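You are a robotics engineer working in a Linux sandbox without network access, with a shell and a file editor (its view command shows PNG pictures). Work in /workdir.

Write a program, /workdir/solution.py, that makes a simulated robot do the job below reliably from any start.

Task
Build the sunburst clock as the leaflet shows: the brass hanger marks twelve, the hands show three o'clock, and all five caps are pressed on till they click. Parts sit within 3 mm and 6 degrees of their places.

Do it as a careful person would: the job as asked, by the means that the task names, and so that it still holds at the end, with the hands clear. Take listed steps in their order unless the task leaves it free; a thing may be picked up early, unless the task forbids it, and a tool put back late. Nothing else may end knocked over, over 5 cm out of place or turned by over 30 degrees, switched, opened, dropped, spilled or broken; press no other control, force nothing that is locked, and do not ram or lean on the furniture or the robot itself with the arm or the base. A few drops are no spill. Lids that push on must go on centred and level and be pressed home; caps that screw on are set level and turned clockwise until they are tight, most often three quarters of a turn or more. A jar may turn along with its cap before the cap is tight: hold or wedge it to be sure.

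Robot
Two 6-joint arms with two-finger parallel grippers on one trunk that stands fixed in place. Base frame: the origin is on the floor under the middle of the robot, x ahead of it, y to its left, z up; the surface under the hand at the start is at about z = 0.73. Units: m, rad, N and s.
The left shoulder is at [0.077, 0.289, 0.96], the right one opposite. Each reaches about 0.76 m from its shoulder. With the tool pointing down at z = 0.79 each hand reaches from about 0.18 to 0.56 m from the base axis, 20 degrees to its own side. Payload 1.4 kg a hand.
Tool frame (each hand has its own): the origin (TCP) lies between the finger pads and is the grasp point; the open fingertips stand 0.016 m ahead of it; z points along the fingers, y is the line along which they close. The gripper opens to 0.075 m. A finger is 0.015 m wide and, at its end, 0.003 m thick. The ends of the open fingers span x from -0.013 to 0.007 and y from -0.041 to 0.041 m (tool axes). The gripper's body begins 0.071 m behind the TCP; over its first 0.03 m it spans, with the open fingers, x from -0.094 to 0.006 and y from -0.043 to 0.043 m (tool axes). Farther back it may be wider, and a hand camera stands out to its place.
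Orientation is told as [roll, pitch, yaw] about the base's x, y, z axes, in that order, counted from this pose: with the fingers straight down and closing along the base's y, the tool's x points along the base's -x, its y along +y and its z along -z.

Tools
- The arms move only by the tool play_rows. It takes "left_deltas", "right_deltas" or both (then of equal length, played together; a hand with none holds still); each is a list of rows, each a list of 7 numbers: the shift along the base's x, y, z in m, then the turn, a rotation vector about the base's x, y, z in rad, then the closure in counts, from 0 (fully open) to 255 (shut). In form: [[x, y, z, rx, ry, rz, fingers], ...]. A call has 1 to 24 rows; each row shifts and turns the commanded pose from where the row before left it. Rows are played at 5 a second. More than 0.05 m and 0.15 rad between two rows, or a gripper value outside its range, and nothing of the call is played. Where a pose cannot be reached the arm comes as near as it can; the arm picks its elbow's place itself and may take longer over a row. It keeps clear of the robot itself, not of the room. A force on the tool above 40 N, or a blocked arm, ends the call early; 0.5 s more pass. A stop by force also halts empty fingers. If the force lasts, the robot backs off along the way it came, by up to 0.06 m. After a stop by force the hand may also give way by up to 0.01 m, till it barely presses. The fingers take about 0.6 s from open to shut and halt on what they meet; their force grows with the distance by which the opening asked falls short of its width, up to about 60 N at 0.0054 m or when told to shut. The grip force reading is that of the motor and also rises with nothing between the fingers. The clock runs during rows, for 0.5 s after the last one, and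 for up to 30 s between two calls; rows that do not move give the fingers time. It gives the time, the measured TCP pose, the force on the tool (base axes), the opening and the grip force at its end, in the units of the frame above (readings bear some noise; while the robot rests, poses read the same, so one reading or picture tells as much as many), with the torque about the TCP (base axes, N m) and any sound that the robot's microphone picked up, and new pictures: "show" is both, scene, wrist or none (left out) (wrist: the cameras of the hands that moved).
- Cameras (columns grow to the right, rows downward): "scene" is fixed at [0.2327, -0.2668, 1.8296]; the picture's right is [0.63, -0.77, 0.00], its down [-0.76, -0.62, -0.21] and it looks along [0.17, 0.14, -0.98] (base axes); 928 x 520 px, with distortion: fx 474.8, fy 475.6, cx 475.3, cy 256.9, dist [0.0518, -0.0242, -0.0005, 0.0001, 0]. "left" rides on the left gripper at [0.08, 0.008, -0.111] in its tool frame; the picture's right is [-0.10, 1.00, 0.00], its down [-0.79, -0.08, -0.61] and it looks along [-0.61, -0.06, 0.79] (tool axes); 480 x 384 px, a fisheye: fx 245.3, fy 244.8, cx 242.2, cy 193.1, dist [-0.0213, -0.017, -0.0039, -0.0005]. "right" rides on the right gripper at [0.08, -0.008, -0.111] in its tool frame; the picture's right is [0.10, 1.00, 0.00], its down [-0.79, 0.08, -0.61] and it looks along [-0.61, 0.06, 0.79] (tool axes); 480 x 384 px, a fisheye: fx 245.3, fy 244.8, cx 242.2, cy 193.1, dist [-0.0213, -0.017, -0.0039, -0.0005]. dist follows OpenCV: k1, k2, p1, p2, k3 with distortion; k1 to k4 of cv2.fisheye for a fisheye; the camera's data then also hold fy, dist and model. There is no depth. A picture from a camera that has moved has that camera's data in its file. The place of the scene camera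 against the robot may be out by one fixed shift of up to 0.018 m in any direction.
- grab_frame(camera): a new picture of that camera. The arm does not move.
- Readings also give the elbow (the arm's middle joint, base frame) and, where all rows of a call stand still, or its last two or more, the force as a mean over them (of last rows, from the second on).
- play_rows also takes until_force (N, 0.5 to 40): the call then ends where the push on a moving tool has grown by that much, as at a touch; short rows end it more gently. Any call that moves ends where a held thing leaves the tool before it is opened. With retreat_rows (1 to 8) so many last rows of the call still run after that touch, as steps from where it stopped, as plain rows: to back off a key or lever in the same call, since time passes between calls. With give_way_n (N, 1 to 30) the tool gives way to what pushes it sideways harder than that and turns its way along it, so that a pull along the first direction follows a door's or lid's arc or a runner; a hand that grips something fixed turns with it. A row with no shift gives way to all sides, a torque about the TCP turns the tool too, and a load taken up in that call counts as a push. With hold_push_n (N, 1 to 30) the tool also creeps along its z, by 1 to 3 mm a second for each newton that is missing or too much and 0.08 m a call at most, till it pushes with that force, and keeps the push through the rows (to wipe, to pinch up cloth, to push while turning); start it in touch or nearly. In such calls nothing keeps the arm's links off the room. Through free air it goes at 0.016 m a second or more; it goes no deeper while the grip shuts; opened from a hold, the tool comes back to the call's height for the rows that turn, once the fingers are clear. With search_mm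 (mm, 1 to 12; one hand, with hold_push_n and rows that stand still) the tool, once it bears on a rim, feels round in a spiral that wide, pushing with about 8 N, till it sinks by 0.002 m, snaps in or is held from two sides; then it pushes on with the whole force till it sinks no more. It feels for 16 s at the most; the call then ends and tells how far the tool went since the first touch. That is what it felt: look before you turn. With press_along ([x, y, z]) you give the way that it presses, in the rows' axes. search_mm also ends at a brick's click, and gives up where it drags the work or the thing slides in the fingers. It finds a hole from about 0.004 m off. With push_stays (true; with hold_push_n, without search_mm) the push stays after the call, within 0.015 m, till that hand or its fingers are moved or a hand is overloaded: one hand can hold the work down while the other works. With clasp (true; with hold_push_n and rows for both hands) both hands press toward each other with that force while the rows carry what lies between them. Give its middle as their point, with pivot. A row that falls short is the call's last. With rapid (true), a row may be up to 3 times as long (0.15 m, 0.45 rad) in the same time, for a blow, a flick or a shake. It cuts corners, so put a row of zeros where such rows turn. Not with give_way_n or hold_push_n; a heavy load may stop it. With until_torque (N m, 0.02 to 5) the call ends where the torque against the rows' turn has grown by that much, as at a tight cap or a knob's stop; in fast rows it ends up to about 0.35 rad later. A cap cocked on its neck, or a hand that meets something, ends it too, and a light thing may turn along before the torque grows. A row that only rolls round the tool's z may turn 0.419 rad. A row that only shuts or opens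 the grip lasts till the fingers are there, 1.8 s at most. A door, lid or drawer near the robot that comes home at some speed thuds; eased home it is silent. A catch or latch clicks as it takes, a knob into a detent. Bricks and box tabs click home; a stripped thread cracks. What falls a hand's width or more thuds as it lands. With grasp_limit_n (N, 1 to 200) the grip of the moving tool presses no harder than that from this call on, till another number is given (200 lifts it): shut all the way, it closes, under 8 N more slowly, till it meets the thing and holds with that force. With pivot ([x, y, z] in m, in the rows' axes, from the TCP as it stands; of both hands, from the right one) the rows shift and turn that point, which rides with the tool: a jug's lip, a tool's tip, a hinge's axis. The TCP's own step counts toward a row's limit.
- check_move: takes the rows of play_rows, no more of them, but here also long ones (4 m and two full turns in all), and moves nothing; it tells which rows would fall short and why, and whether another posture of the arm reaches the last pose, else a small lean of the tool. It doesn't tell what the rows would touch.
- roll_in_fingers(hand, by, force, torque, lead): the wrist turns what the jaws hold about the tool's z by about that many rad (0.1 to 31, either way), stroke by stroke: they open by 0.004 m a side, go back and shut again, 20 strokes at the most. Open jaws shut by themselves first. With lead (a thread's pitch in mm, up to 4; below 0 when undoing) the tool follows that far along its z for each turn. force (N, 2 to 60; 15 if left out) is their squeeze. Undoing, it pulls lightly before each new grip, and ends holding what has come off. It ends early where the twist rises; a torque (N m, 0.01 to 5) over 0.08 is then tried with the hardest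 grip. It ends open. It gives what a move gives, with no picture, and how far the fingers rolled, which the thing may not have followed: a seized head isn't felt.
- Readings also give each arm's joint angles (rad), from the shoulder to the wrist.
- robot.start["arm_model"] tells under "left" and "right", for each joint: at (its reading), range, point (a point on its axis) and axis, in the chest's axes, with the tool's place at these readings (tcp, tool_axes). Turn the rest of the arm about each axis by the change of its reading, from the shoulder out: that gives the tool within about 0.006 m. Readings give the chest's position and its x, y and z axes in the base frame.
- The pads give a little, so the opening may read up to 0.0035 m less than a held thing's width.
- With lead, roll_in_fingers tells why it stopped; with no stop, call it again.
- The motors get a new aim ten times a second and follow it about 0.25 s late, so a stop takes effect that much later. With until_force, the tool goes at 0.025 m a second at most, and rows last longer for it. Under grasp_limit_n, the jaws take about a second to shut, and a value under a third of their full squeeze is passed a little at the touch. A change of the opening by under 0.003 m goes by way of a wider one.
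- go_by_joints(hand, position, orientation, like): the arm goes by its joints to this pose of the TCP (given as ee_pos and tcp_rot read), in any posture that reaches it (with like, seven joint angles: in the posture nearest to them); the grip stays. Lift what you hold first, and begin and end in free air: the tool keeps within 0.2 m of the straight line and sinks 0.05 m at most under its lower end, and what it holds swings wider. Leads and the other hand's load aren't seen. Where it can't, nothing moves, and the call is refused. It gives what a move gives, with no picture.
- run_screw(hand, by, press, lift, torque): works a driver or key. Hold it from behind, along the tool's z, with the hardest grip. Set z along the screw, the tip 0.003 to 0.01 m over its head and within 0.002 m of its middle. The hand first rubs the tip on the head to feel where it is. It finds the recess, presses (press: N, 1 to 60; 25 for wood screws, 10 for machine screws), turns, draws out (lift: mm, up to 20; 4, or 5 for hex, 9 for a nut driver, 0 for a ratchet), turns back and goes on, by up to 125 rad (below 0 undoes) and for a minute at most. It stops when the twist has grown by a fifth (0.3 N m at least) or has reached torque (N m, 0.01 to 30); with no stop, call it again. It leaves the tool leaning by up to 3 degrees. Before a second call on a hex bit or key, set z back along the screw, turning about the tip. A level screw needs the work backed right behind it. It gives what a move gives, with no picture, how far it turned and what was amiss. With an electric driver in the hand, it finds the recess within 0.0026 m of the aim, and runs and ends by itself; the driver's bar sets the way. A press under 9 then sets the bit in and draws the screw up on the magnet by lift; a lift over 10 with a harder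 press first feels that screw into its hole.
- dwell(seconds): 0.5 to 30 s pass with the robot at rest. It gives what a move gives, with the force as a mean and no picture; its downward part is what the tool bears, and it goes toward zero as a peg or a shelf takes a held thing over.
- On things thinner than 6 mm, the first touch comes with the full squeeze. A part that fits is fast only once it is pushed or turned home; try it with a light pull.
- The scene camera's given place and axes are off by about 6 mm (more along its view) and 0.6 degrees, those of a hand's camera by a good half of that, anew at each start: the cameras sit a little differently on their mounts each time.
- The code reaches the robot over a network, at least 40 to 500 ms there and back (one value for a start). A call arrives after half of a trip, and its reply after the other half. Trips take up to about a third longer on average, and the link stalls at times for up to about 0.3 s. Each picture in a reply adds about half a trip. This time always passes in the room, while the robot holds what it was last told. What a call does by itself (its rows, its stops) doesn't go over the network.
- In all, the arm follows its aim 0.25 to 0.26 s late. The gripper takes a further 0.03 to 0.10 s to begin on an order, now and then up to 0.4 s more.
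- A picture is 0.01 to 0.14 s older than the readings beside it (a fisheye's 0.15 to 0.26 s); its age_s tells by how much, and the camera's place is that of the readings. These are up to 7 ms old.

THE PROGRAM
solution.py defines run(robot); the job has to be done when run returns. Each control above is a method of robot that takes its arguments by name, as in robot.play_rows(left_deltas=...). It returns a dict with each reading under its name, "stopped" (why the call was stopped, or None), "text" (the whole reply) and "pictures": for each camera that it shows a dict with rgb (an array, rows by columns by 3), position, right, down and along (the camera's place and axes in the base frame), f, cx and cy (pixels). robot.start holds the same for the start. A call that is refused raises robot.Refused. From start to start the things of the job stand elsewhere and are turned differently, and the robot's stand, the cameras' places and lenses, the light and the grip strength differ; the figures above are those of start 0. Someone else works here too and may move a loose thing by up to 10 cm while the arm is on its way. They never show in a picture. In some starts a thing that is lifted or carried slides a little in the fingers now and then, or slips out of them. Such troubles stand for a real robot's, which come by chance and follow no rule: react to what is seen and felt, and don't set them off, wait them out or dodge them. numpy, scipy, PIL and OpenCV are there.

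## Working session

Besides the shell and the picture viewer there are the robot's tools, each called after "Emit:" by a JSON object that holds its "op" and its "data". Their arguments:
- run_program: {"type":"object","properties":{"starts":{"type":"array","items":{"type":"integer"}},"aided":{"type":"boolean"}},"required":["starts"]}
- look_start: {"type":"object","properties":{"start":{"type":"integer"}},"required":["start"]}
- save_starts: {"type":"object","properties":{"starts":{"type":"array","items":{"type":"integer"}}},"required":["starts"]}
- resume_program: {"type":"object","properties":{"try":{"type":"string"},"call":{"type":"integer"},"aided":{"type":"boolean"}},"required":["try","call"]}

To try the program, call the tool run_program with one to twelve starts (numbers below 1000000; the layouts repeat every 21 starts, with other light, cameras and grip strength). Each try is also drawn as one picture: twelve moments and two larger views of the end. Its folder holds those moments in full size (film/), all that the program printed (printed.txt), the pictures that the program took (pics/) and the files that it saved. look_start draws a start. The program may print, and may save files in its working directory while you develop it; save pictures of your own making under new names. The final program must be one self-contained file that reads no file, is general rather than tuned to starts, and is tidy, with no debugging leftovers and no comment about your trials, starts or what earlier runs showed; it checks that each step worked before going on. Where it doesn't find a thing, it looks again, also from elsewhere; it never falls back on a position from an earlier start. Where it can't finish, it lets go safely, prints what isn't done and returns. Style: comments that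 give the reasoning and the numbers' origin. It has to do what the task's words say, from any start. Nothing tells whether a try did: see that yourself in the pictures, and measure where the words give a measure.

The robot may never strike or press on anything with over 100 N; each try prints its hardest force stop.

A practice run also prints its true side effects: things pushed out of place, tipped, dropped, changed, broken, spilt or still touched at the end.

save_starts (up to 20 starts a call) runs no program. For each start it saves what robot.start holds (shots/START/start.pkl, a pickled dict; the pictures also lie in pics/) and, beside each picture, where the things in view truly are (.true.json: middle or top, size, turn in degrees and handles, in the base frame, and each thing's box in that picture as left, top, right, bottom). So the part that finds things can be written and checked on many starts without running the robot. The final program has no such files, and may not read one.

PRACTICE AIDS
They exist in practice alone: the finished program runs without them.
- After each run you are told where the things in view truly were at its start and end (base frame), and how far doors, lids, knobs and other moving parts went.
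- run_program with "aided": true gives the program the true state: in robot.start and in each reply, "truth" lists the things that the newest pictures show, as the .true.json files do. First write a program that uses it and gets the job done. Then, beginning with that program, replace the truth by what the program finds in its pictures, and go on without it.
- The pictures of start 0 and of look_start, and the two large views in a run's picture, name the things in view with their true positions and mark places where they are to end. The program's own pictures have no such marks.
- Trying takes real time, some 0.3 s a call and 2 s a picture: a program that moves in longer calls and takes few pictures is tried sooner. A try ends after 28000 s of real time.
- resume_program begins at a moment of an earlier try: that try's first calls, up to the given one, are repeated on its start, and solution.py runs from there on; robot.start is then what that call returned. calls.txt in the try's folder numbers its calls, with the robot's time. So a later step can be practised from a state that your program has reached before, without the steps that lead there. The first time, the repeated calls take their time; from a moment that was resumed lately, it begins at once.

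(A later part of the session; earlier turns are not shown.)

```bash
cd /workdir; cat src/80_job.py
```

```text
# ---------------------------------------------------------------- the job

# Places to look from, about each shoulder: azimuth towards the other arm, radius, height over the table, lean, roll, tilt.
SURVEY = {"right": [(22, 0.36, 0.19, 12, 0, 0), (25, 0.40, 0.17, 12, 60, 0), (42, 0.44, 0.17, 15, 80, 0), (40, 0.27, 0.17, 0, 25, 0),
                    (5, 0.24, 0.17, -5, 0, 0), (-30, 0.24, 0.17, -5, 0, 0), (-62, 0.26, 0.17, 0, -25, 0), (-62, 0.45, 0.17, 15, -70, 0),
                    (-42, 0.49, 0.16, 22, -60, 0), (-20, 0.50, 0.15, 25, -50, 0), (-12, 0.50, 0.15, 25, 50, 0),
                    (8, 0.50, 0.15, 25, 60, 0), (25, 0.44, 0.13, 10, -50, 15)],
          "left": [(40, 0.38, 0.19, 15, 0, 0), (50, 0.42, 0.17, 15, 45, 0), (52, 0.46, 0.15, 20, -30, -12), (30, 0.50, 0.15, 25, -50, 0),
                   (18, 0.50, 0.15, 25, 55, 0), (-5, 0.47, 0.17, 20, 55, 0), (-5, 0.27, 0.17, 0, 0, 0), (30, 0.24, 0.17, -5, 0, 0)]}
PARKED = (-35, 0.28, 0.2, 0, 0, 0)

# A part's place on the clock; `pin` is how far its pin or the arbor reaches above its underside there.
Goal = namedtuple("Goal", "name pose pin")


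def leaflet_steps(clock):
    """The kinds in the leaflet's order, each with its places."""
    def on_pins(hours, seat, top):
        return [Goal(f"at {hour or 12}", clock @ hour_frame(hour) @ shift(PIN_CIRCLE, 0, seat), top - seat) for hour in hours]

    def on_arbor(hour, seat):
        return [Goal("on the arbor", clock @ hour_frame(hour) @ shift(z=seat * MM), ARBOR_TOP - seat * MM)]

    return [(PADAUK, on_pins((0, 3, 6, 9), FLOOR, TALL_PIN)), (MAPLE, on_pins((1, 4, 7, 10), FLOOR, SHORT_PIN)),
            (WALNUT, on_pins((2, 5, 8, 11), FLOOR, SHORT_PIN)), (CAP, on_pins((0, 3, 6, 9), DIAL, TALL_PIN)),
            (ROSETTE, on_arbor(0, 35.3)), (HOUR_HAND, on_arbor(3, 45.2)), (MINUTE_HAND, on_arbor(0, 54.2)), (CAP, on_arbor(0, 63.5))]


def is_over(part, goal):
    """A picture tells a place to some 3 mm. A wedge's turn on its pin is set right by its neighbours; a hand's is not."""
    step = difference(part.pose, goal.pose)
    return norm(step[:2]) < 4.5 * MM and (part.kind.is_round or abs(step[5]) < (4 if part.kind in HANDS else 9) * DEG)


def perched_on(seat):
    """Beside its hole a short pin holds a wedge up, with its point on the floor."""
    return seat @ shift(z=SHORT_PIN - FLOOR) @ ry(-np.arcsin((SHORT_PIN - FLOOR) / (PIN_CIRCLE - WEDGE_TIP)))


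def about_shoulder(arm, azimuth, radius, height, lean, roll, tilt):
    inward = DEG if arm.side == "right" else -DEG
    return shift(*arm.chain.root[:2]) @ rz(azimuth * inward) @ shift(radius, 0, TABLE + height) \
        @ ry(-lean * DEG) @ rx(tilt * inward) @ rz(roll * inward) @ DOWN


class Load:
    """A part in the fingers: its pose in the tool's frame as it was gripped, and as it was last seen."""

    def __init__(self, part, in_hand, width, fine):
        self.part, self.kind, self.width, self.fine = part, part.kind, width, fine
        self.gripped = self.in_hand = in_hand

    def tool_for(self, pose):
        return pose @ inverse(self.in_hand)


Plan = namedtuple("Plan", "cost part arm grasp width opening fine direct risk")


class Builder:
    """Surveys the table and then fits part after part. The right arm fits, since the base stands before it;
    a part that it can't take in a grasp that suits the clock is first laid out afresh by either arm."""

    def __init__(self, robot):
        self.arms = [Arm(robot, "right"), Arm(robot, "left")]
        self.fitter, self.active = self.arms[0], None
        self.world = self.load = None
        self.tables = {kind: grasp_table(kind) for upright in KINDS for kind in upright.postures}
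        self.last_place, self.chance = np.zeros(3), np.random.default_rng(0)

    # ------------------------------------------------------------ looking

    def survey(self):
        """Calibrates each arm on the board and the base, and maps the table from the same pictures."""
        board, views = None, []
        for arm in self.arms:
            arm.regain_command()
        for arm, other in (self.arms, self.arms[::-1]):
            other.follow(np.linspace(other.q, other.joints(about_shoulder(other, *PARKED)), 30), speed=0.2)
            own = []
            for place in SURVEY[arm.side]:
                arm.follow(np.linspace(arm.q, arm.chain.joints(about_shoulder(arm, *place)), 30), speed=0.2)
                own.append(arm.photograph())
            calibration = arm.calibration
            calibration.learn_mount(own)
            board = rough_calibration(calibration, own, board)
            self.world = self.world or World(board)
            for _ in range(2):
                calibration.covariance = calibration.basis @ calibration.basis.T
                fits = [calibration.learn(view, self.world.landmarks, board, [(self.world.landmarks, board)]) for view in own]
            trace("calibrated", arm.side, calibration.errors[3:9] / DEG, np.array([fit.support if fit else 0 for fit in fits]))  #DBG
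            arm.white = self.world.white(own)
            for view in own:
                view.white = arm.white
            views += own
            self.active = arm
        self.world.learn_surroundings(views)
        self.world.search(views, 0.35)

    def look(self, arm, resting_at=None):
        """Takes a picture, places the arm by the board and the base in it, and measures how the load sits in the fingers."""
        view, world, load = arm.photograph(), self.world, self.load
        held = [(load.kind.shape, arm.pose @ load.in_hand)] if load else []
        fit = arm.calibration.learn(view, world.landmarks, world.board, world.blockers(arm.pose[:3, 3]) + held)
        before = arm.pose  #DBG
        arm.correction = view.pose @ inverse(arm.calibration.tool(view.q) @ arm.calibration.mount)
        trace("    look", fit and round(fit.support, 2), fit and fit.count, difference(arm.correction @ before, before) * SC)  #DBG
        known = len(world.parts)
        world.forget_moved(view, held)
        if resting_at is not None:
            load.gripped = inverse(arm.pose) @ shift(z=resting_at - (arm.pose @ load.gripped)[2, 3]) @ arm.pose @ load.gripped
        if load:
            self.measure_load(arm, view)
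        elif len(world.parts) < known:
            world.search([view], 0.55)
        return view

    def measure_load(self, arm, view):
        load, tool = self.load, arm.pose
        axes = np.kron(np.eye(2), tool[:3, :3])

        def fit_from(in_hand, scale, height=np.inf):
            # The pads fix a part across their faces far better than along them.
            prior = axes @ spread(np.array([1.5, 0.7, 1]) * MM * scale, np.array([1.2, 2.5, 1.5]) * DEG * scale) @ axes.T
            prior -= np.outer(prior[2], prior[2]) / (prior[2, 2] + height ** 2)
            return fit_edges(view, load.kind.shape, tool @ in_hand, prior, self.world.blockers(tool[:3, 3]))

        # A part's size in the picture tells its distance to 2 mm only; its height is known better from where it lay.
        fits = [fit_from(load.gripped, 1, 0.1 * MM)]
        # A cap mirrors what lies under it: its edges are faint, and they don't tell its tilt.
        if fits[0].support < (0.35 if load.kind.upright is CAP else 0.6):
            # The part has slid, or turned until its sides lie on the pads.
            upward = inverse(load.gripped)[:3, :3].T[:, 2]
            starts = [load.in_hand, load.gripped]
            starts += [TIP @ nudge(np.eye(4), np.r_[0, 0, 0, upward * turn * DEG]) @ inverse(TIP) @ load.gripped
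                       for turn in (-24, -12, 12, 24) if not load.kind.is_round and load.kind.upright is not CAP]
            fits += [fit_from(start, 2) for start in starts]
        # A freer fit gains up to 0.1 from shadows alone, and more by hiding edges behind other parts.
        fit = max(fits, key=lambda fit: fit.support * min((fit.count + 1) / (fits[0].count + 1), 1) + 0.11 * (fit is fits[0]))
        trace("    load", fits[0].support, fit.support, fit.count, difference(inverse(tool) @ fit.pose, load.gripped) * SC)  #DBG
        snap(view, "load", [(load.kind.shape, fit.pose, ()), (self.world.landmarks, self.world.board, self.world.blockers(tool[:3, 3]) + [(load.kind.shape, fit.pose)])], fit.pose[:3, 3])  #DBG
        if fit.support > 0.35:
            load.in_hand = inverse(tool) @ fit.pose
            if fit is not fits[0]:
                load.gripped = load.in_hand

    def find(self, kind, most=None):
        """Looks for a missing part from so many places at the most, first from where its last place is best seen."""
        # Chance varies the places, so that a second search sees things in another light.
        places = [(arm, about_shoulder(arm, *place + self.chance.uniform(-1, 1, 6) * (5, 0, 0.015, 0, 12, 0)))
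                  for arm in self.arms for place in SURVEY[arm.side]]

        def remoteness(item):
            camera = item[1] @ item[0].calibration.mount
            return norm(hit_level(camera[:3, 3], camera[:3, 2] - 0.4 * camera[:3, 1], BOARD_TOP) - self.last_place)

        places.sort(key=remoteness)
        views, missing = [], self.world.missing(kind)
        for arm, place in (places[:3] + sorted(places[3:], key=lambda item: item[0] is not places[2][0]))[:most]:
            self.travel(arm, place)
            views.append(self.look(arm))
            self.world.search(views[-1:], 0.55)
            if self.world.missing(kind) < missing:
                return
        self.world.search(views, 0.35, everywhere=most is None)

    def find_again(self, kind, view):
        """A part has slipped or has been moved; unknown, it could get in the way."""
        missing = self.world.missing(kind)
        self.world.search([view], 0.55)
        if self.world.missing(kind) == missing > 0:
            self.find(kind, 3)

    def loose(self, kind):
        return [part for part in self.world.parts if part.kind.upright is kind and not part.fitted]

    # ------------------------------------------------------------ going from place to place

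    def travel(self, arm, target):
        """Up, across and down, no higher than needed: a part that slips then has no long way to fall."""
        if self.active is not arm:
            self.park(self.active)
            self.active, arm.command = arm, None  # a stop of one arm also resets the other's command
        arm.regain_command()
        arm.forget_place()
        obstacles, start = Obstacles(self.world.heights()), arm.pose
        carried = apply(self.load.in_hand, self.load.kind.tops[::4] * (1, 1, 0)) if self.load else TIP[None, :3, 3]
        for z in TABLE + np.arange(0.03, 0.25, 0.008):
            ends = np.array([arm.raised(start, z), arm.raised(target, z)])
            poses = arm.calibration.tool(np.linspace(*arm.joints(ends), 60))
            swing = arm.joints(shift(z=np.linspace(*ends[:, 2, 3], 60) - poses[:, 2, 3]) @ poses)
            swing[:, 2] = np.maximum(swing[:, 2], 0.1)
            poses = arm.calibration.tool(swing)
            points = apply(poses, carried)
            spare = (points[..., 2] - obstacles.far[cells(points)]).min() - (7 * MM if self.load else 0)
            # In motion the arm may hang 1 cm below its path, and a load may droop in the fingers.
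            if min(obstacles.room(poses, arm.width, obstacles.far).min(), spare) > 0.011:
                break
        paths = [arm.line(start, ends[0]), swing, arm.line(ends[1], target)]
        arm.follow(*[path for path in paths if abs(path[-1] - path[0]).max() > 0.003], speed=0.13 if self.load else 0.18)
        # The soft arm comes to rest within about a centimetre.
        if norm(arm.miss(arm.calibration.tool(paths[-1][-1]))) > 25 * MM:
            arm.command = None
            raise Trouble(f"the {arm.side} arm didn't arrive")

    def park(self, arm):
        self.travel(arm, about_shoulder(arm, *PARKED))

    def rise(self, arm, by):
        arm.move(arm.raised(arm.pose, arm.pose[2, 3] + by))

    # ------------------------------------------------------------ choosing

    def near(self, part):
        return [arm for arm in self.arms if norm(part.middle[:2] - arm.chain.root[:2]) < 0.8]

    def fit_costs(self, kind, goals, in_hand, width, obstacles):
        """For each way of holding a part, the costs of its goals, and of each pose that looks the same there.
        A wedge may be let go up to 9 mm above its seat."""
        return np.stack([place_costs(self.fitter, shift(z=9 * MM * (kind in WEDGES)) @ turned(kind, goal.pose), in_hand, width,
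                                     obstacles, goal.pin + 6 * MM, 1.5) for goal in goals], 1)

    def grasp_values(self, kind, goals):
        """What remains to be paid after each grasp of a kind, if the part goes on at once."""
        table = self.tables[kind]
        values = np.where(table.fine, 0.0, np.inf)
        if kind is kind.upright and goals:
            obstacles = Obstacles(self.world.heights([part for part in self.world.parts if not part.fitted]))
            values[table.fine] = self.fit_costs(kind, goals, inverse(table.pose[table.fine]), table.width[table.fine], obstacles).min((1, 2))
        return values

    def plan(self, part, goals, without=()):
        """The cheapest way to take a part: straight to a goal, or to lay it out afresh, which costs 4 more.
        The cost of the picking alone is its risk."""
        table, obstacles = self.tables[part.kind], Obstacles(self.world.heights([part, *without]))
        values, plans = self.grasp_values(part.kind, goals), []
        upright = part.kind is part.kind.upright
        for arm in self.near(part):
            costs, openings = pick_costs(arm, turned(part.kind, part.pose), table, obstacles)
            grasps = turned(part.kind, np.eye(4)) @ table.pose[:, None]
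            for other, grasp in part.tried:
                step = difference(grasps, grasp)
                costs += 1.5 * (other is arm) * np.exp(-norm(step[..., 3:]) / 0.25)
            onward = values + (0 if upright else 4) if goals and (arm is self.fitter or not upright) else np.inf + values
            aside = (4 if upright else 8) + 3 * part.moves
            total = costs + np.minimum(onward, aside)[:, None] + 0.7 * (arm is not self.active)
            n, k = np.unravel_index(total.argmin(), total.shape)
            plans.append(Plan(total[n, k], part, arm, grasps[n, k], table.width[n], openings[n, k], table.fine[n],
                              upright and onward[n] < aside, costs[n, k]))
        return min(plans, key=lambda plan: plan.cost, default=Plan(np.inf, part, *[None] * 6, np.inf))

    def advance(self, kind, goals):
        """One move towards fitting a part of a kind; a goal that is reached leaves the list."""
        if not self.loose(kind):
            self.find(kind)
        if not self.loose(kind):
            raise Trouble(f"no loose {kind.name} is to be seen")
        for part, (n, goal) in product(self.loose(kind), enumerate(goals)):
            if is_over(part, goal) and self.is_down(part, goal):
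< truncated lines 262-437 >
...prod(free).sum() - 1
            for n in range(last, 2, -4):
                pose = (resting_poses(kind, short @ frames[n], heights) or [frames[n]])[0]
                after = min(pick_costs(arm, turned(kind, pose), self.tables[kind], obstacles)[0].min(initial=15) for arm in self.near(part))
                nearer = norm(part.middle[:2] - shoulder) - norm(apply(frames[n], np.r_[kind.middle, 0])[:2] - shoulder)
                # After a shove that failed, chance has a say, so that another one is tried.
                gain = min(risk, 15) - after + 40 * nearer - 0.15 * n - 2 * len(part.tried) * self.chance.random()
                if after < min(risk, 15) - 1 or np.isinf(risk) and nearer > 2 * MM:
                    options.append((gain, frames[:n + 1], contact, direction))
        for gain, frames, contact, direction in sorted(options, key=lambda option: -option[0]):
            # Behind a far edge the leaning fingers come to rest on that edge, and hook it.
            for (behind, resting), arm in product(np.array([(11, 2.5), (6, 5)]) * MM, self.near(part)):
                tips = apply(frames, np.r_[contact - behind * direction, 0][None])[:, 0]
                tips[:, 2] = max(part.pose[2, 3], self.world.ground[cells(tips)].max() - MM) + max(kind.height - 11 * MM, 0)
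                tools, costs = touch_poses(arm, tips[0])
                paths = shift(*(tips - tips[0]).T)[:, None] @ tools
                ends = shift(z=resting) @ paths[np.linspace(0, len(tips) - 1, len(tips) // 4 + 2).astype(int)]
                costs = costs + (effort(arm, ends, 10 * MM) + np.where(obstacles.room(ends, 0.0) > 0, 0, np.inf)).max(0)
                if np.isfinite(costs.min()):
                    trace("SHOVE", kind.name, part.middle * 1e3, arm.side, "risk", risk, "gain", gain, difference(frames[-1], frames[0])[[0, 1, 5]] * SC[[0, 1, 5]], behind * 1e3, "lean", 180 - slope(tools[costs.argmin()]) / DEG, costs.min())  #DBG
                    self.push_along(arm, part, paths[:, costs.argmin()], frames[-1] @ inverse(frames[0]))
                    return True
        return False

    def push_along(self, arm, part, path, motion):
        before = part.pose
        part.tried.append((arm, inverse(part.pose) @ path[0]))
        self.travel(arm, shift(z=19 * MM) @ path[0])
        arm.grip(20)
        if not self.confirm(arm, part):
            return
        path, before = shift(*(part.pose - before)[:2, 3]) @ path, part.pose
        arm.settle(shift(z=15 * MM) @ path[0], 2 * MM, 4 * MM, 2)
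        if norm(arm.miss(path[0])[:2]) > 6 * MM or arm.miss(path[0])[2] < -30 * MM:
            raise Trouble(f"the fingers didn't get behind the {part.kind.name}")
        arm.follow(arm.line(arm.pose, path[0]), arm.joints(path), speed=0.035)
        # Where the fingers bear on the part or the table, friction holds the soft arm back.
        for pull in (1.5, 3):
            behind = arm.miss(path[-1]) * (1, 1, 0)
            trace("   behind", arm.miss(path[-1]) * 1e3)  #DBG
            if norm(behind) > 7 * MM:
                arm.move(path[-1], 0.035, pull * unit(behind))
        # The fingers back away, so as not to take the part along as they rise.
        arm.move(arm.raised(shift(*4 * MM * unit(path[-2, :3, 3] - path[-1, :3, 3])) @ arm.pose, arm.pose[2, 3] + 25 * MM))
        part.pose = motion @ part.pose
        arm.open(50 * MM)
        self.confirm(arm, part)
        if part in self.world.parts and norm(part.pose[:2, 3] - before[:2, 3]) + 0.03 * abs(heading(inverse(before) @ part.pose)) > 0.012:
            part.tried = []

    # ------------------------------------------------------------ fitting

    def offset(self, pose):
        """The load's shift and turn from a pose, in that pose's axes."""
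        return difference(inverse(pose) @ self.fitter.pose @ self.load.in_hand, np.eye(4))

    def hover(self, pose):
        """Brings the load to a pose by eye; a hole is only 0.55 mm wider than its pin all round."""
        for _ in range(3):
            self.fitter.settle(self.load.tool_for(pose), 0.5 * MM, 0.9 * MM)
            self.look(self.fitter)
            if norm(self.offset(pose)[:2]) < 0.7 * MM:
                break
        trace("   hover", self.offset(pose) * SC)  #DBG

    def fit(self, goals):
        """Sets the load on its pin and lets go. False if it is held in a way that suits no goal, or won't go on."""
        arm, load, world = self.fitter, self.load, self.world
        costs = self.fit_costs(load.kind, goals, load.in_hand[None], load.width, Obstacles(world.heights()))[0]
        costs += 0.15 * norm(difference(np.array([load.tool_for(turned(load.kind, goal.pose)) for goal in goals]), arm.pose)[..., 3:])
        if np.isinf(costs.min()):
            return False
        g, k = np.unravel_index(costs.argmin(), costs.shape)
        seat, pin = turned(load.kind, goals[g].pose)[k], goals[g].pin
        trace("FIT", load.kind.name, goals[g].name, costs.min())  #DBG
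        self.last_place = seat[:3, 3]
        if not (self.drop_in if load.kind in INLAYS else self.thread)(seat, pin):
            self.rise(arm, 20 * MM)
            load.part.moves -= 1
            load.part.doubted = True
            return False
        is_home = self.touches_dial() if load.kind in INLAYS else arm.snapped
        part = self.release(arm, load.kind, seat)
        part.is_home = is_home
        if not is_home:
            self.confirm(arm, part)
        return True

    def is_down(self, part, goal):
        """A cap is heard to go home. The dark gaps round an inlaid wedge make it seem higher than it is, so it is felt."""
        arm = self.fitter
        if part.kind in INLAYS and not part.is_home:
            tools, costs = touch_poses(arm, apply(goal.pose, np.array([-7 * MM, 0, WEDGE_THICK + 14 * MM])))
            room = Obstacles(self.world.heights([part])).room(shift(z=-12 * MM) @ tools, 0.0)
            costs += effort(arm, tools, -19 * MM) + 0.3 * norm(difference(tools, arm.pose)[:, 3:]) + 10 * (room < 0)
            self.travel(arm, tools[costs.argmin()])
            arm.grip(15)
            self.look(arm)
            arm.settle(tools[costs.argmin()], 2 * MM, 5 * MM, 2)
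            part.is_home = self.touches_dial()
            self.rise(arm, 20 * MM)
            if not part.is_home and part.pose[2, 3] < goal.pose[2, 3] + 3 * MM:
                part.pose = perched_on(goal.pose)
        return part.is_home if part.kind in (*INLAYS, CAP) else abs(part.pose[2, 3] - goal.pose[2, 3]) < 3 * MM

    def touches_dial(self):
        """Lowers the shut fingertips. True if they stop at the dial's height; a wedge on top of its pin is 5 mm higher."""
        arm, dial = self.fitter, self.world.clock[2, 3] + DIAL
        arm.move(shift(z=dial - 6 * MM - lowest_point(arm.pose, 0.0)) @ arm.pose, 0.03)
        trace("   felt", (lowest_point(arm.pose, 0.0) - dial) * 1e3)  #DBG
        is_level = abs(lowest_point(arm.pose, 0.0) - dial) < 2.6 * MM
        self.rise(arm, 8 * MM)
        return is_level

    def thread(self, seat, pin):
        """Tries the load on its pin, at the place seen and then round it, and takes it down to its seat."""
        arm, load = self.fitter, self.load
        # A picture leaves open how deep a cap sits in the fingers, and so where its hole is. Its rim is set on the pin first.
        first = shift(*4 * MM * (load.kind is CAP) * load.tool_for(seat)[:3, 1]) @ seat
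        self.travel(arm, load.tool_for(first @ shift(z=pin + 7 * MM)))
        self.look(arm)
        if load.kind is CAP:
            arm.settle(load.tool_for(first @ shift(z=pin + 4 * MM)), 1.2 * MM, 2 * MM, 2)
            # The depth is known to 2 mm; a cap that sinks further has slid onto the pin.
            if (self.lower(first, pin) > 2.2 * MM or arm.snapped) and self.press_home():
                return True
            self.back_off(seat, pin, 0.0)
        for n, aside in enumerate(np.vstack([np.zeros((4, 2)), circle(0.9 * MM, 4), circle(1.6 * MM, 5)])):
            aim = seat @ shift(*aside)
            self.hover(aim @ shift(z=pin + 2.3 * MM))
            sunk = self.lower(aim, pin)
            # A cap goes only 2.5 mm onto its pin before it has to be pressed; lest that go unnoticed, every fourth try is pressed.
            if load.kind is CAP and (sunk > 1.2 * MM or arm.snapped or n % 4 == 2) and self.press_home():
                return True
            if load.kind is not CAP and sunk > 3.3 * MM:
                arm.move(load.tool_for(aim), 0.04)
                trace("   down", self.offset(seat) * SC)  #DBG
                return True
            self.back_off(seat, pin, sunk)
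        return False

    def lower(self, aim, pin):
        """Sets the load down with about 2 N, and tells how far below the pin's top it has got."""
        self.fitter.step(self.load.tool_for(aim @ shift(z=pin - 6 * MM)), in_free_air=False)
        trace("   try sunk", (pin - self.offset(aim)[2]) * 1e3, self.offset(aim) * SC, self.fitter.reply["right_ft_force"])  #DBG
        return pin - self.offset(aim)[2]

    def back_off(self, seat, pin, sunk):
        """Lifts the load off the pin. If it stood on top, that tells how deep it sits in the fingers."""
        if sunk < 1.2 * MM:
            self.look(self.fitter, resting_at=seat[2, 3] + pin)
        self.fitter.step(shift(z=max(sunk, 0) + 3.5 * MM) @ self.fitter.pose, in_free_air=False)

    def press_home(self):
        """A cap snaps on at 8 to 15 N. From about 25 N on the wrist folds, and the board may slide."""
        arm, start = self.fitter, self.fitter.pose
        for force in (10, 15, 20):
            if not arm.snapped:
                arm.move(start, force=(0, 0, -force))
                trace("   pressed", force, arm.miss(start) * 1e3, arm.reply["right_ft_force"], arm.snapped)  #DBG
        # The cap may have slid up in the fingers, and a light pull would take it off again.
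        arm.move(start, force=(0, 0, -4 * arm.snapped))
        return arm.snapped

    def drop_in(self, seat, pin):
        """The fingers would meet the neighbours before a wedge is on its short pin. So it is let go just above the pin
        and nudged to and fro between the open fingers; if they then shut on nothing, it has dropped into place."""
        arm, load = self.fitter, self.load
        beside = sum(np.sign(apply(inverse(seat), part.middle)[1]) for part in self.world.parts
                     if part.fitted and norm(part.pose[:3, 3] - seat[:3, 3]) < 0.05)
        clear = self.world.clock[2, 3] + DIAL + 1.5 * MM

        def above_neighbours(pose):
            return shift(z=max(0, clear - lowest_point(load.tool_for(pose), load.width))) @ pose

        # It comes down 15 mm further out, where the gap is 4 mm wider on each side, and slides in over the rim and the pin.
        entry, over_pin = seat @ shift(15 * MM, -1.5 * MM * beside), above_neighbours(seat @ shift(z=pin + 1.5 * MM))
        low = shift(z=over_pin[2, 3] - seat[2, 3] + 1.5 * MM) @ entry
        self.travel(arm, load.tool_for(shift(z=WEDGE_THICK + 6 * MM) @ entry))
        self.look(arm)
        arm.settle(load.tool_for(shift(z=WEDGE_THICK + 3 * MM) @ entry), 1.5 * MM, 2.5 * MM, 2)
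        arm.move(load.tool_for(low), 0.03)
        arm.settle(load.tool_for(low), 3 * MM, 1.2 * MM, 2)
        trace("   slot", self.offset(low) * SC, self.offset(seat)[2] * 1e3)  #DBG
        if self.offset(seat)[2] > WEDGE_THICK - MM:
            return False
        arm.move(load.tool_for(shift(z=MM) @ over_pin), 0.02)
        self.look(arm)
        perched = perched_on(seat)
        for outward in np.array([0, 0, -0.8, 0.8, 0, -1.4, 1.4]) * MM:
            self.hover(shift(*outward * seat[:3, 0]) @ over_pin)
            arm.open(arm.width + 4.5 * MM)
            cage = shift(z=clear - lowest_point(arm.pose, arm.width)) @ arm.pose
            for across in np.array([1, -1, 0]) * (-beside or 1):
                arm.move(shift(*3.5 * MM * across * seat[:3, 1]) @ cage, 0.015)
                trace("      cage", (inverse(seat) @ arm.pose - inverse(seat) @ cage)[:3, 3] * 1e3)  #DBG
            arm.settle(cage, 2 * MM, 0.9 * MM, 2)
            arm.grip(15)
            trace("   drop", outward * 1e3, "width", arm.width * 1e3, arm.miss(cage) * 1e3)  #DBG
            if not arm.holds(load.width):
                return True
            across = load.in_hand[1, 3]
            load.gripped = load.in_hand = inverse(arm.pose) @ shift(*outward * seat[:3, 0]) @ perched
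            load.gripped[1, 3] = across
            self.look(arm)
            trace("   perched", self.offset(seat) * SC)  #DBG
            over_pin = above_neighbours(shift(z=1.5 * MM) @ perched)
        return False

    # ------------------------------------------------------------ all of it

    def recover(self):
        """After trouble: puts down what is still held, gets clear and looks round."""
        arm, load = self.active, self.load
        arm.regain_command()
        if load and arm.holds(load.width) and not arm.snapped:
            with suppress(Trouble):
                self.rise(arm, 20 * MM)
            with suppress(Trouble):
                self.lay_out(arm, [])
        if self.load and arm.holds(load.width):
            corners = apply(arm.pose @ load.in_hand, load.kind.tops * (1, 1, 0))
            with suppress(Trouble):
                arm.move(shift(z=-(corners[:, 2] - self.world.heights()[cells(corners)]).min().clip(0)) @ arm.pose)
                self.release(arm, load.kind, arm.pose @ load.in_hand)
        lost, self.load = self.load, None
        with suppress(Trouble):
            arm.open(max(arm.width + 10 * MM, 30 * MM))
        if lost:
            self.last_place = arm.pose[:3, 3]
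            self.world.former.append(Part(lost.kind, arm.pose @ lost.in_hand))
        with suppress(Trouble):
            self.rise(arm, 35 * MM)
        with suppress(Trouble):
            arm.regain_command()
            view = self.look(arm)
            if lost:
                self.find_again(lost.kind.upright, view)

    def build(self):
        self.survey()
        steps = leaflet_steps(self.world.clock)
        self.world.seats = [(kind, goal.pose) for kind, goals in steps for goal in goals if kind is not CAP]
        self.world.seats += [(kind, perched_on(seat)) for kind, seat in self.world.seats if kind in INLAYS]
        for kind, goals in steps:
            for _ in range(10 * len(goals) + 20):
                if not goals:
                    break
                try:
                    self.advance(kind, goals)
                except Trouble as trouble:
                    print(str(trouble)[:90])
                    trace("TROUBLE", trouble)  #DBG
                    self.recover()
            if goals:
                break
        with suppress(Trouble):
            self.park(self.active)
        for kind, goals in steps:
            for goal in goals:
                print("Not done:", kind.name, goal.name)


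def run(robot):
    Builder(robot).build()
```

```bash
cd /workdir; sed -n 255,445p src/80_job.py
```

```text
        """One move towards fitting a part of a kind; a goal that is reached leaves the list."""
        if not self.loose(kind):
            self.find(kind)
        if not self.loose(kind):
            raise Trouble(f"no loose {kind.name} is to be seen")
        for part, (n, goal) in product(self.loose(kind), enumerate(goals)):
            if is_over(part, goal) and self.is_down(part, goal):
                trace("DONE", kind.name, goal.name, difference(part.pose, goal.pose) * SC)  #DBG
                part.fitted, part.pose = True, shift(*goal.pose[:3, 3]) @ rz(heading(part.pose))
                return goals.pop(n)
        # A part that has gone astray on the clock comes first, and one that was seen poorly comes last.
        astray = [part for part in self.loose(kind) if self.world.on_base(part)]
        plan = min((self.plan(part, goals) for part in astray or self.loose(kind)),
                   key=lambda plan: min(plan.cost, 30) + 6 * max(0, 0.5 - plan.part.quality))
        if plan.risk > 6 and self.set_free(plan):
            return
        if np.isinf(plan.cost):
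            self.last_place = plan.part.middle
            self.world.forget(plan.part)
            self.find(kind, 3)
            raise Trouble(f"the {kind.name} is out of reach")
        if self.pick(plan) and not (plan.direct and self.fit(goals)):
            self.lay_out(plan.arm, goals)
            plan.part.tried = [(plan.arm, plan.grasp)] * bool(plan.direct)

    def set_free(self, plan):
        """A part that no safe grasp fits is either hemmed in by a neighbour, which is moved, or is shoved to a better place."""
        part = plan.part
        for other in self.world.parts:
            if other is not part and not other.fitted and other.kind not in HANDS and other.moves < 2 \
                    and norm(other.middle - part.middle) < 0.17 and self.plan(part, [], [other]).risk < 5:
                clearing = self.plan(other, [])
                if clearing.risk < 5:
                    if self.pick(clearing):
                        self.lay_out(clearing.arm, [], part)
                    return True
        is_delicate = part.kind in HANDS or self.world.on_base(part)
        return (not is_delicate or np.isinf(plan.risk)) and self.shove(part, plan.risk)

    # ------------------------------------------------------------ handling

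    def confirm(self, arm, part):
        """Looks at a part from just above it. True if it lies about as it was thought to."""
        world, known = self.world, list(self.world.parts)
        view = self.look(arm)
        seen = world.relocate(part, view)
        step = difference(seen.pose, part.pose)
        trace("   seen", seen.kind.name, seen.quality, step * SC)  #DBG
        snap(view, "seen", [(seen.kind.shape, seen.pose, ())], part.middle)  #DBG
        self.last_place = part.middle
        # On bare ground a part that isn't there scores about 0.2; the base is full of edges.
        least = 0.38 if world.on_base(part) else 0.3
        if seen.quality < least or part not in world.parts or world.clash(seen, part):
            world.forget(part)
            if not any(other.kind is part.kind and other not in known for other in world.parts):
                self.find_again(part.kind.upright, view)
            return False
        same = seen.kind is part.kind and norm(seen.middle - part.middle) < 12 * MM and norm(step[3:]) < 10 * DEG
        part.kind, part.pose, part.quality = seen.kind, seen.pose, seen.quality
        return same

    def pick(self, plan):
        arm, part = plan.arm, plan.part
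        trace("PICK", part.kind.name, part.middle * 1e3, arm.side, "cost", plan.cost, "risk", plan.risk, "direct" * int(plan.direct), "fine" * int(plan.fine), "lean", 180 - slope(plan.grasp) / DEG, "turn", wrap(np.arctan2(plan.grasp[0, 1], plan.grasp[1, 1]), np.pi) / DEG, "z", lowest_point(plan.grasp, plan.width) * 1e3, "w", plan.width * 1e3, plan.opening * 1e3)  #DBG
        part.tried.append((arm, plan.grasp))
        above = part.kind.height + 8 * MM - (plan.grasp @ TIP)[2, 3]
        self.travel(arm, part.pose @ shift(z=above) @ plan.grasp)
        arm.open(plan.opening)
        if not self.confirm(arm, part):
            return False
        target, grounded = part.pose @ plan.grasp, is_grounded(plan.grasp, plan.width)
        if arm.chain.margin(arm.joints(target)) < 0.005 \
                or Obstacles(self.world.heights([part])).room(target, plan.opening) < -(4 if grounded else 2) * MM:
            trace("   no longer fits")  #DBG
            return False
        arm.settle(part.pose @ shift(z=above - 5 * MM) @ plan.grasp, 1.5 * MM, 10 * MM, 2)
        if grounded:
            # Commanded 6 mm into the ground, the soft arm rests on it with about 2 N.
            for deeper in (6 * MM, 12 * MM):
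                arm.move(part.pose @ shift(z=-deeper) @ plan.grasp, 0.04)
                trace("      miss", arm.miss(target) * 1e3)  #DBG
                if arm.miss(target)[2] > -MM:
                    break
        else:
            arm.move(target, 0.04)
            arm.settle(target, 1.5 * MM, 1.2 * MM)
        if norm(arm.miss(target)[:2]) > 6 * MM or not -3 * MM < arm.miss(target)[2] < 7 * MM:
            raise Trouble(f"the fingers didn't get down beside the {part.kind.name}")
        # A wedge that slides between fingers told to shut is shot away. Stopped early, they move it by 2 cm at the most.
        arm.grip(40 if part.kind is CAP else 20, 0.77 * plan.width * (part.kind in WEDGES))
        arm.snapped = False
        in_hand = inverse(arm.pose) @ part.pose
        in_hand[1, 3] = inverse(plan.grasp)[1, 3]
        trace("   gripped", arm.width * 1e3, arm.miss(target) * 1e3)  #DBG
        if part.kind in HANDS:
            self.world.block_bonus[part.kind] = -0.15
        if not arm.holds(plan.width):
            raise Trouble(f"the fingers missed the {part.kind.name}")
        # A cap is 14.6 mm across and 11.8 mm high, and the pads give by about 0.6 mm.
        if part.kind in (CAP, UPTURNED_CAP) and arm.width < 12.5 * MM:
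            part.kind, part.pose = LYING_CAP, shift(*part.pose[:3, 3]) @ rz(np.arctan2(arm.pose[1, 1], arm.pose[0, 1]))
            raise Trouble("the cap lies on its side")
        if part.kind in HANDS:
            paint(self.world.fixed, prism(circle(13 * MM, 12), -BLOCK, 0), part.pose)
        self.world.forget(part)
        self.load = Load(part, in_hand, plan.width, plan.fine)
        self.rise(arm, 18 * MM)
        self.look(arm)
        if not arm.holds(plan.width):
            raise Trouble(f"the {part.kind.name} was left behind")
        return True

    def release(self, arm, kind, pose):
        """Lets go of the load, which is then taken to lie at a pose."""
        part, width = self.load.part, max(self.load.width, arm.width + 2 * MM)
        arm.move(arm.pose)
        arm.open(width + 8 * MM)
        part.kind, part.pose, part.is_home, part.tried, self.load = kind, pose, arm.snapped, [], None
        self.world.parts.append(part)
        self.rise(arm, 28 * MM)
        return part

    def lay_out(self, arm, goals, clear_of=None):
        """Puts the load down on a free, level spot from which the next grasp is easy; a cap is turned towards upright."""
        load, world = self.load, self.world
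        kind, rest, result = load.kind, np.eye(4), np.eye(4)
        if load.fine and kind is not kind.upright:
            # Tipped by over 70 degrees a cap falls the rest of a quarter turn by itself.
            rest = tipped(load.in_hand)
            corners = apply(rest, kind.corners)
            rest = shift(*-corners[:, :2].mean(0), -corners[:, 2].min()) @ rest
            crown = rest[:3, :3] @ kind.crown
            kind, result = CAP if crown[2] > 0.7 else LYING_CAP, rz(np.arctan2(crown[1], crown[0]))
        # If the part has rolled in the fingers, one of them may reach below it.
        rest = shift(z=max(0, 2 * MM - lowest_point(load.tool_for(rest), load.width + 8 * MM))) @ rest
        heights = world.heights()
        uneven = (heights > world.ground) | ~world.in_play | world.unexplained | (world.base_distance < 0.13) | (abs(world.board_depth) < CELL)
        room = cv2.distanceTransform((~uneven).astype(np.uint8), cv2.DIST_L2, 3) * CELL
        spots = np.dstack([MAP, world.ground])[::10, ::10][room[::10, ::10] > 0.02]
        spots = spots[np.all([abs(norm(spots[:, :2] - one.chain.root[:2]) - 0.42) < 0.16 for one in (arm, self.fitter)], 0)]
        frames = shift(*spots.T)[:, None] @ rz(np.arange(0, 360, 30) * DEG)
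        lying = frames @ result @ shift(*-kind.middle)
        spare = room[cells(apply(lying, kind.tops[::6]))].min(-1)
        costs = np.where(spare > 5 * MM, 0.02 / (spare + 1e-6), np.inf) + 2 * norm(spots - arm.pose[:3, 3])[:, None] \
            + 0.5 * (spots[:, 2:] < BOARD_TOP)
        if clear_of:
            costs += 5 * (norm(spots - clear_of.middle) < 0.22)[:, None]
        poses, obstacles, ok = frames @ rest @ shift(*-load.kind.middle), Obstacles(heights), np.isfinite(costs)
        costs[ok] += place_costs(arm, poses[ok], load.in_hand[None], load.width, obstacles, 20 * MM, 0.3)[0]
        table, values = self.tables[kind], self.grasp_values(kind, goals)
        onward, ok = np.full(costs.shape, 10.0), np.isfinite(costs)
        useful = np.isfinite(values)
        picks = place_costs(self.fitter, lying[ok], inverse(table.pose[useful]), table.width[useful] + 6 * MM, obstacles, 15 * MM, 1.5)
        onward[ok] = (picks + (table.cost + values)[useful, None]).min(0, initial=10)
        costs += onward.min(1, keepdims=True) if kind.is_round else onward
        if not np.isfinite(costs.min(initial=np.inf)):
            raise Trouble(f"there is no room to put down the {kind.name}")
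        best = np.unravel_index(costs.argmin(), costs.shape)
        trace("LAY", kind.name, spots[best[0]] * 1e3, "cost", costs[best], "onward", onward[best], "spare", spare[best] * 1e3)  #DBG
        self.travel(arm, load.tool_for(shift(z=20 * MM) @ poses[best]))
        self.look(arm)
        arm.move(load.tool_for(poses[best]), 0.04)
        arm.settle(load.tool_for(poses[best]), 5 * MM, 1.5 * MM, 2)
        lying = shift(*-arm.miss(load.tool_for(poses[best]))[:2]) @ lying[best]
        part = self.release(arm, kind, lying)
        part.moves += kind is load.kind
        self.last_place = part.middle

    def shove(self, part, risk):
        """Slides or turns a part with the shut fingertips, to where it is safer to grip, or else nearer. False if nothing helps."""
        kind, heights = part.kind, self.world.heights([part])
        obstacles, level = Obstacles(heights), shift(*part.pose[:2, 3]) @ rz(heading(part.pose))
        underside = apply(inverse(level) @ part.pose, kind.tops[::3] * (1, 1, 0))

        shoulder = min((arm.chain.root[:2] for arm in self.arms), key=lambda root: norm(part.middle[:2] - root))
        short = shift(*4 * MM * unit(part.middle[:2] - shoulder))  # a shove may end so much further out than planned
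        options = []
        for contact, direction, poses in shoves(kind):
            frames = level @ poses
            points = apply(frames, underside)
            # It may slide on over a step that it already rests on, but not up a new one.
            free = (heights[cells(points)] < np.maximum(points[..., 2], heights[cells(points[0])].max()) + MM).all(1)
            last = np.cumprod(free).sum() - 1
            for n in range(last, 2, -4):
                pose = (resting_poses(kind, short @ frames[n], heights) or [frames[n]])[0]
                after = min(pick_costs(arm, turned(kind, pose), self.tables[kind], obstacles)[0].min(initial=15) for arm in self.near(part))
                nearer = norm(part.middle[:2] - shoulder) - norm(apply(frames[n], np.r_[kind.middle, 0])[:2] - shoulder)
                # After a shove that failed, chance has a say, so that another one is tried.
                gain = min(risk, 15) - after + 40 * nearer - 0.15 * n - 2 * len(part.tried) * self.chance.random()
                if after < min(risk, 15) - 1 or np.isinf(risk) and nearer > 2 * MM:
                    options.append((gain, frames[:n + 1], contact, direction))
```

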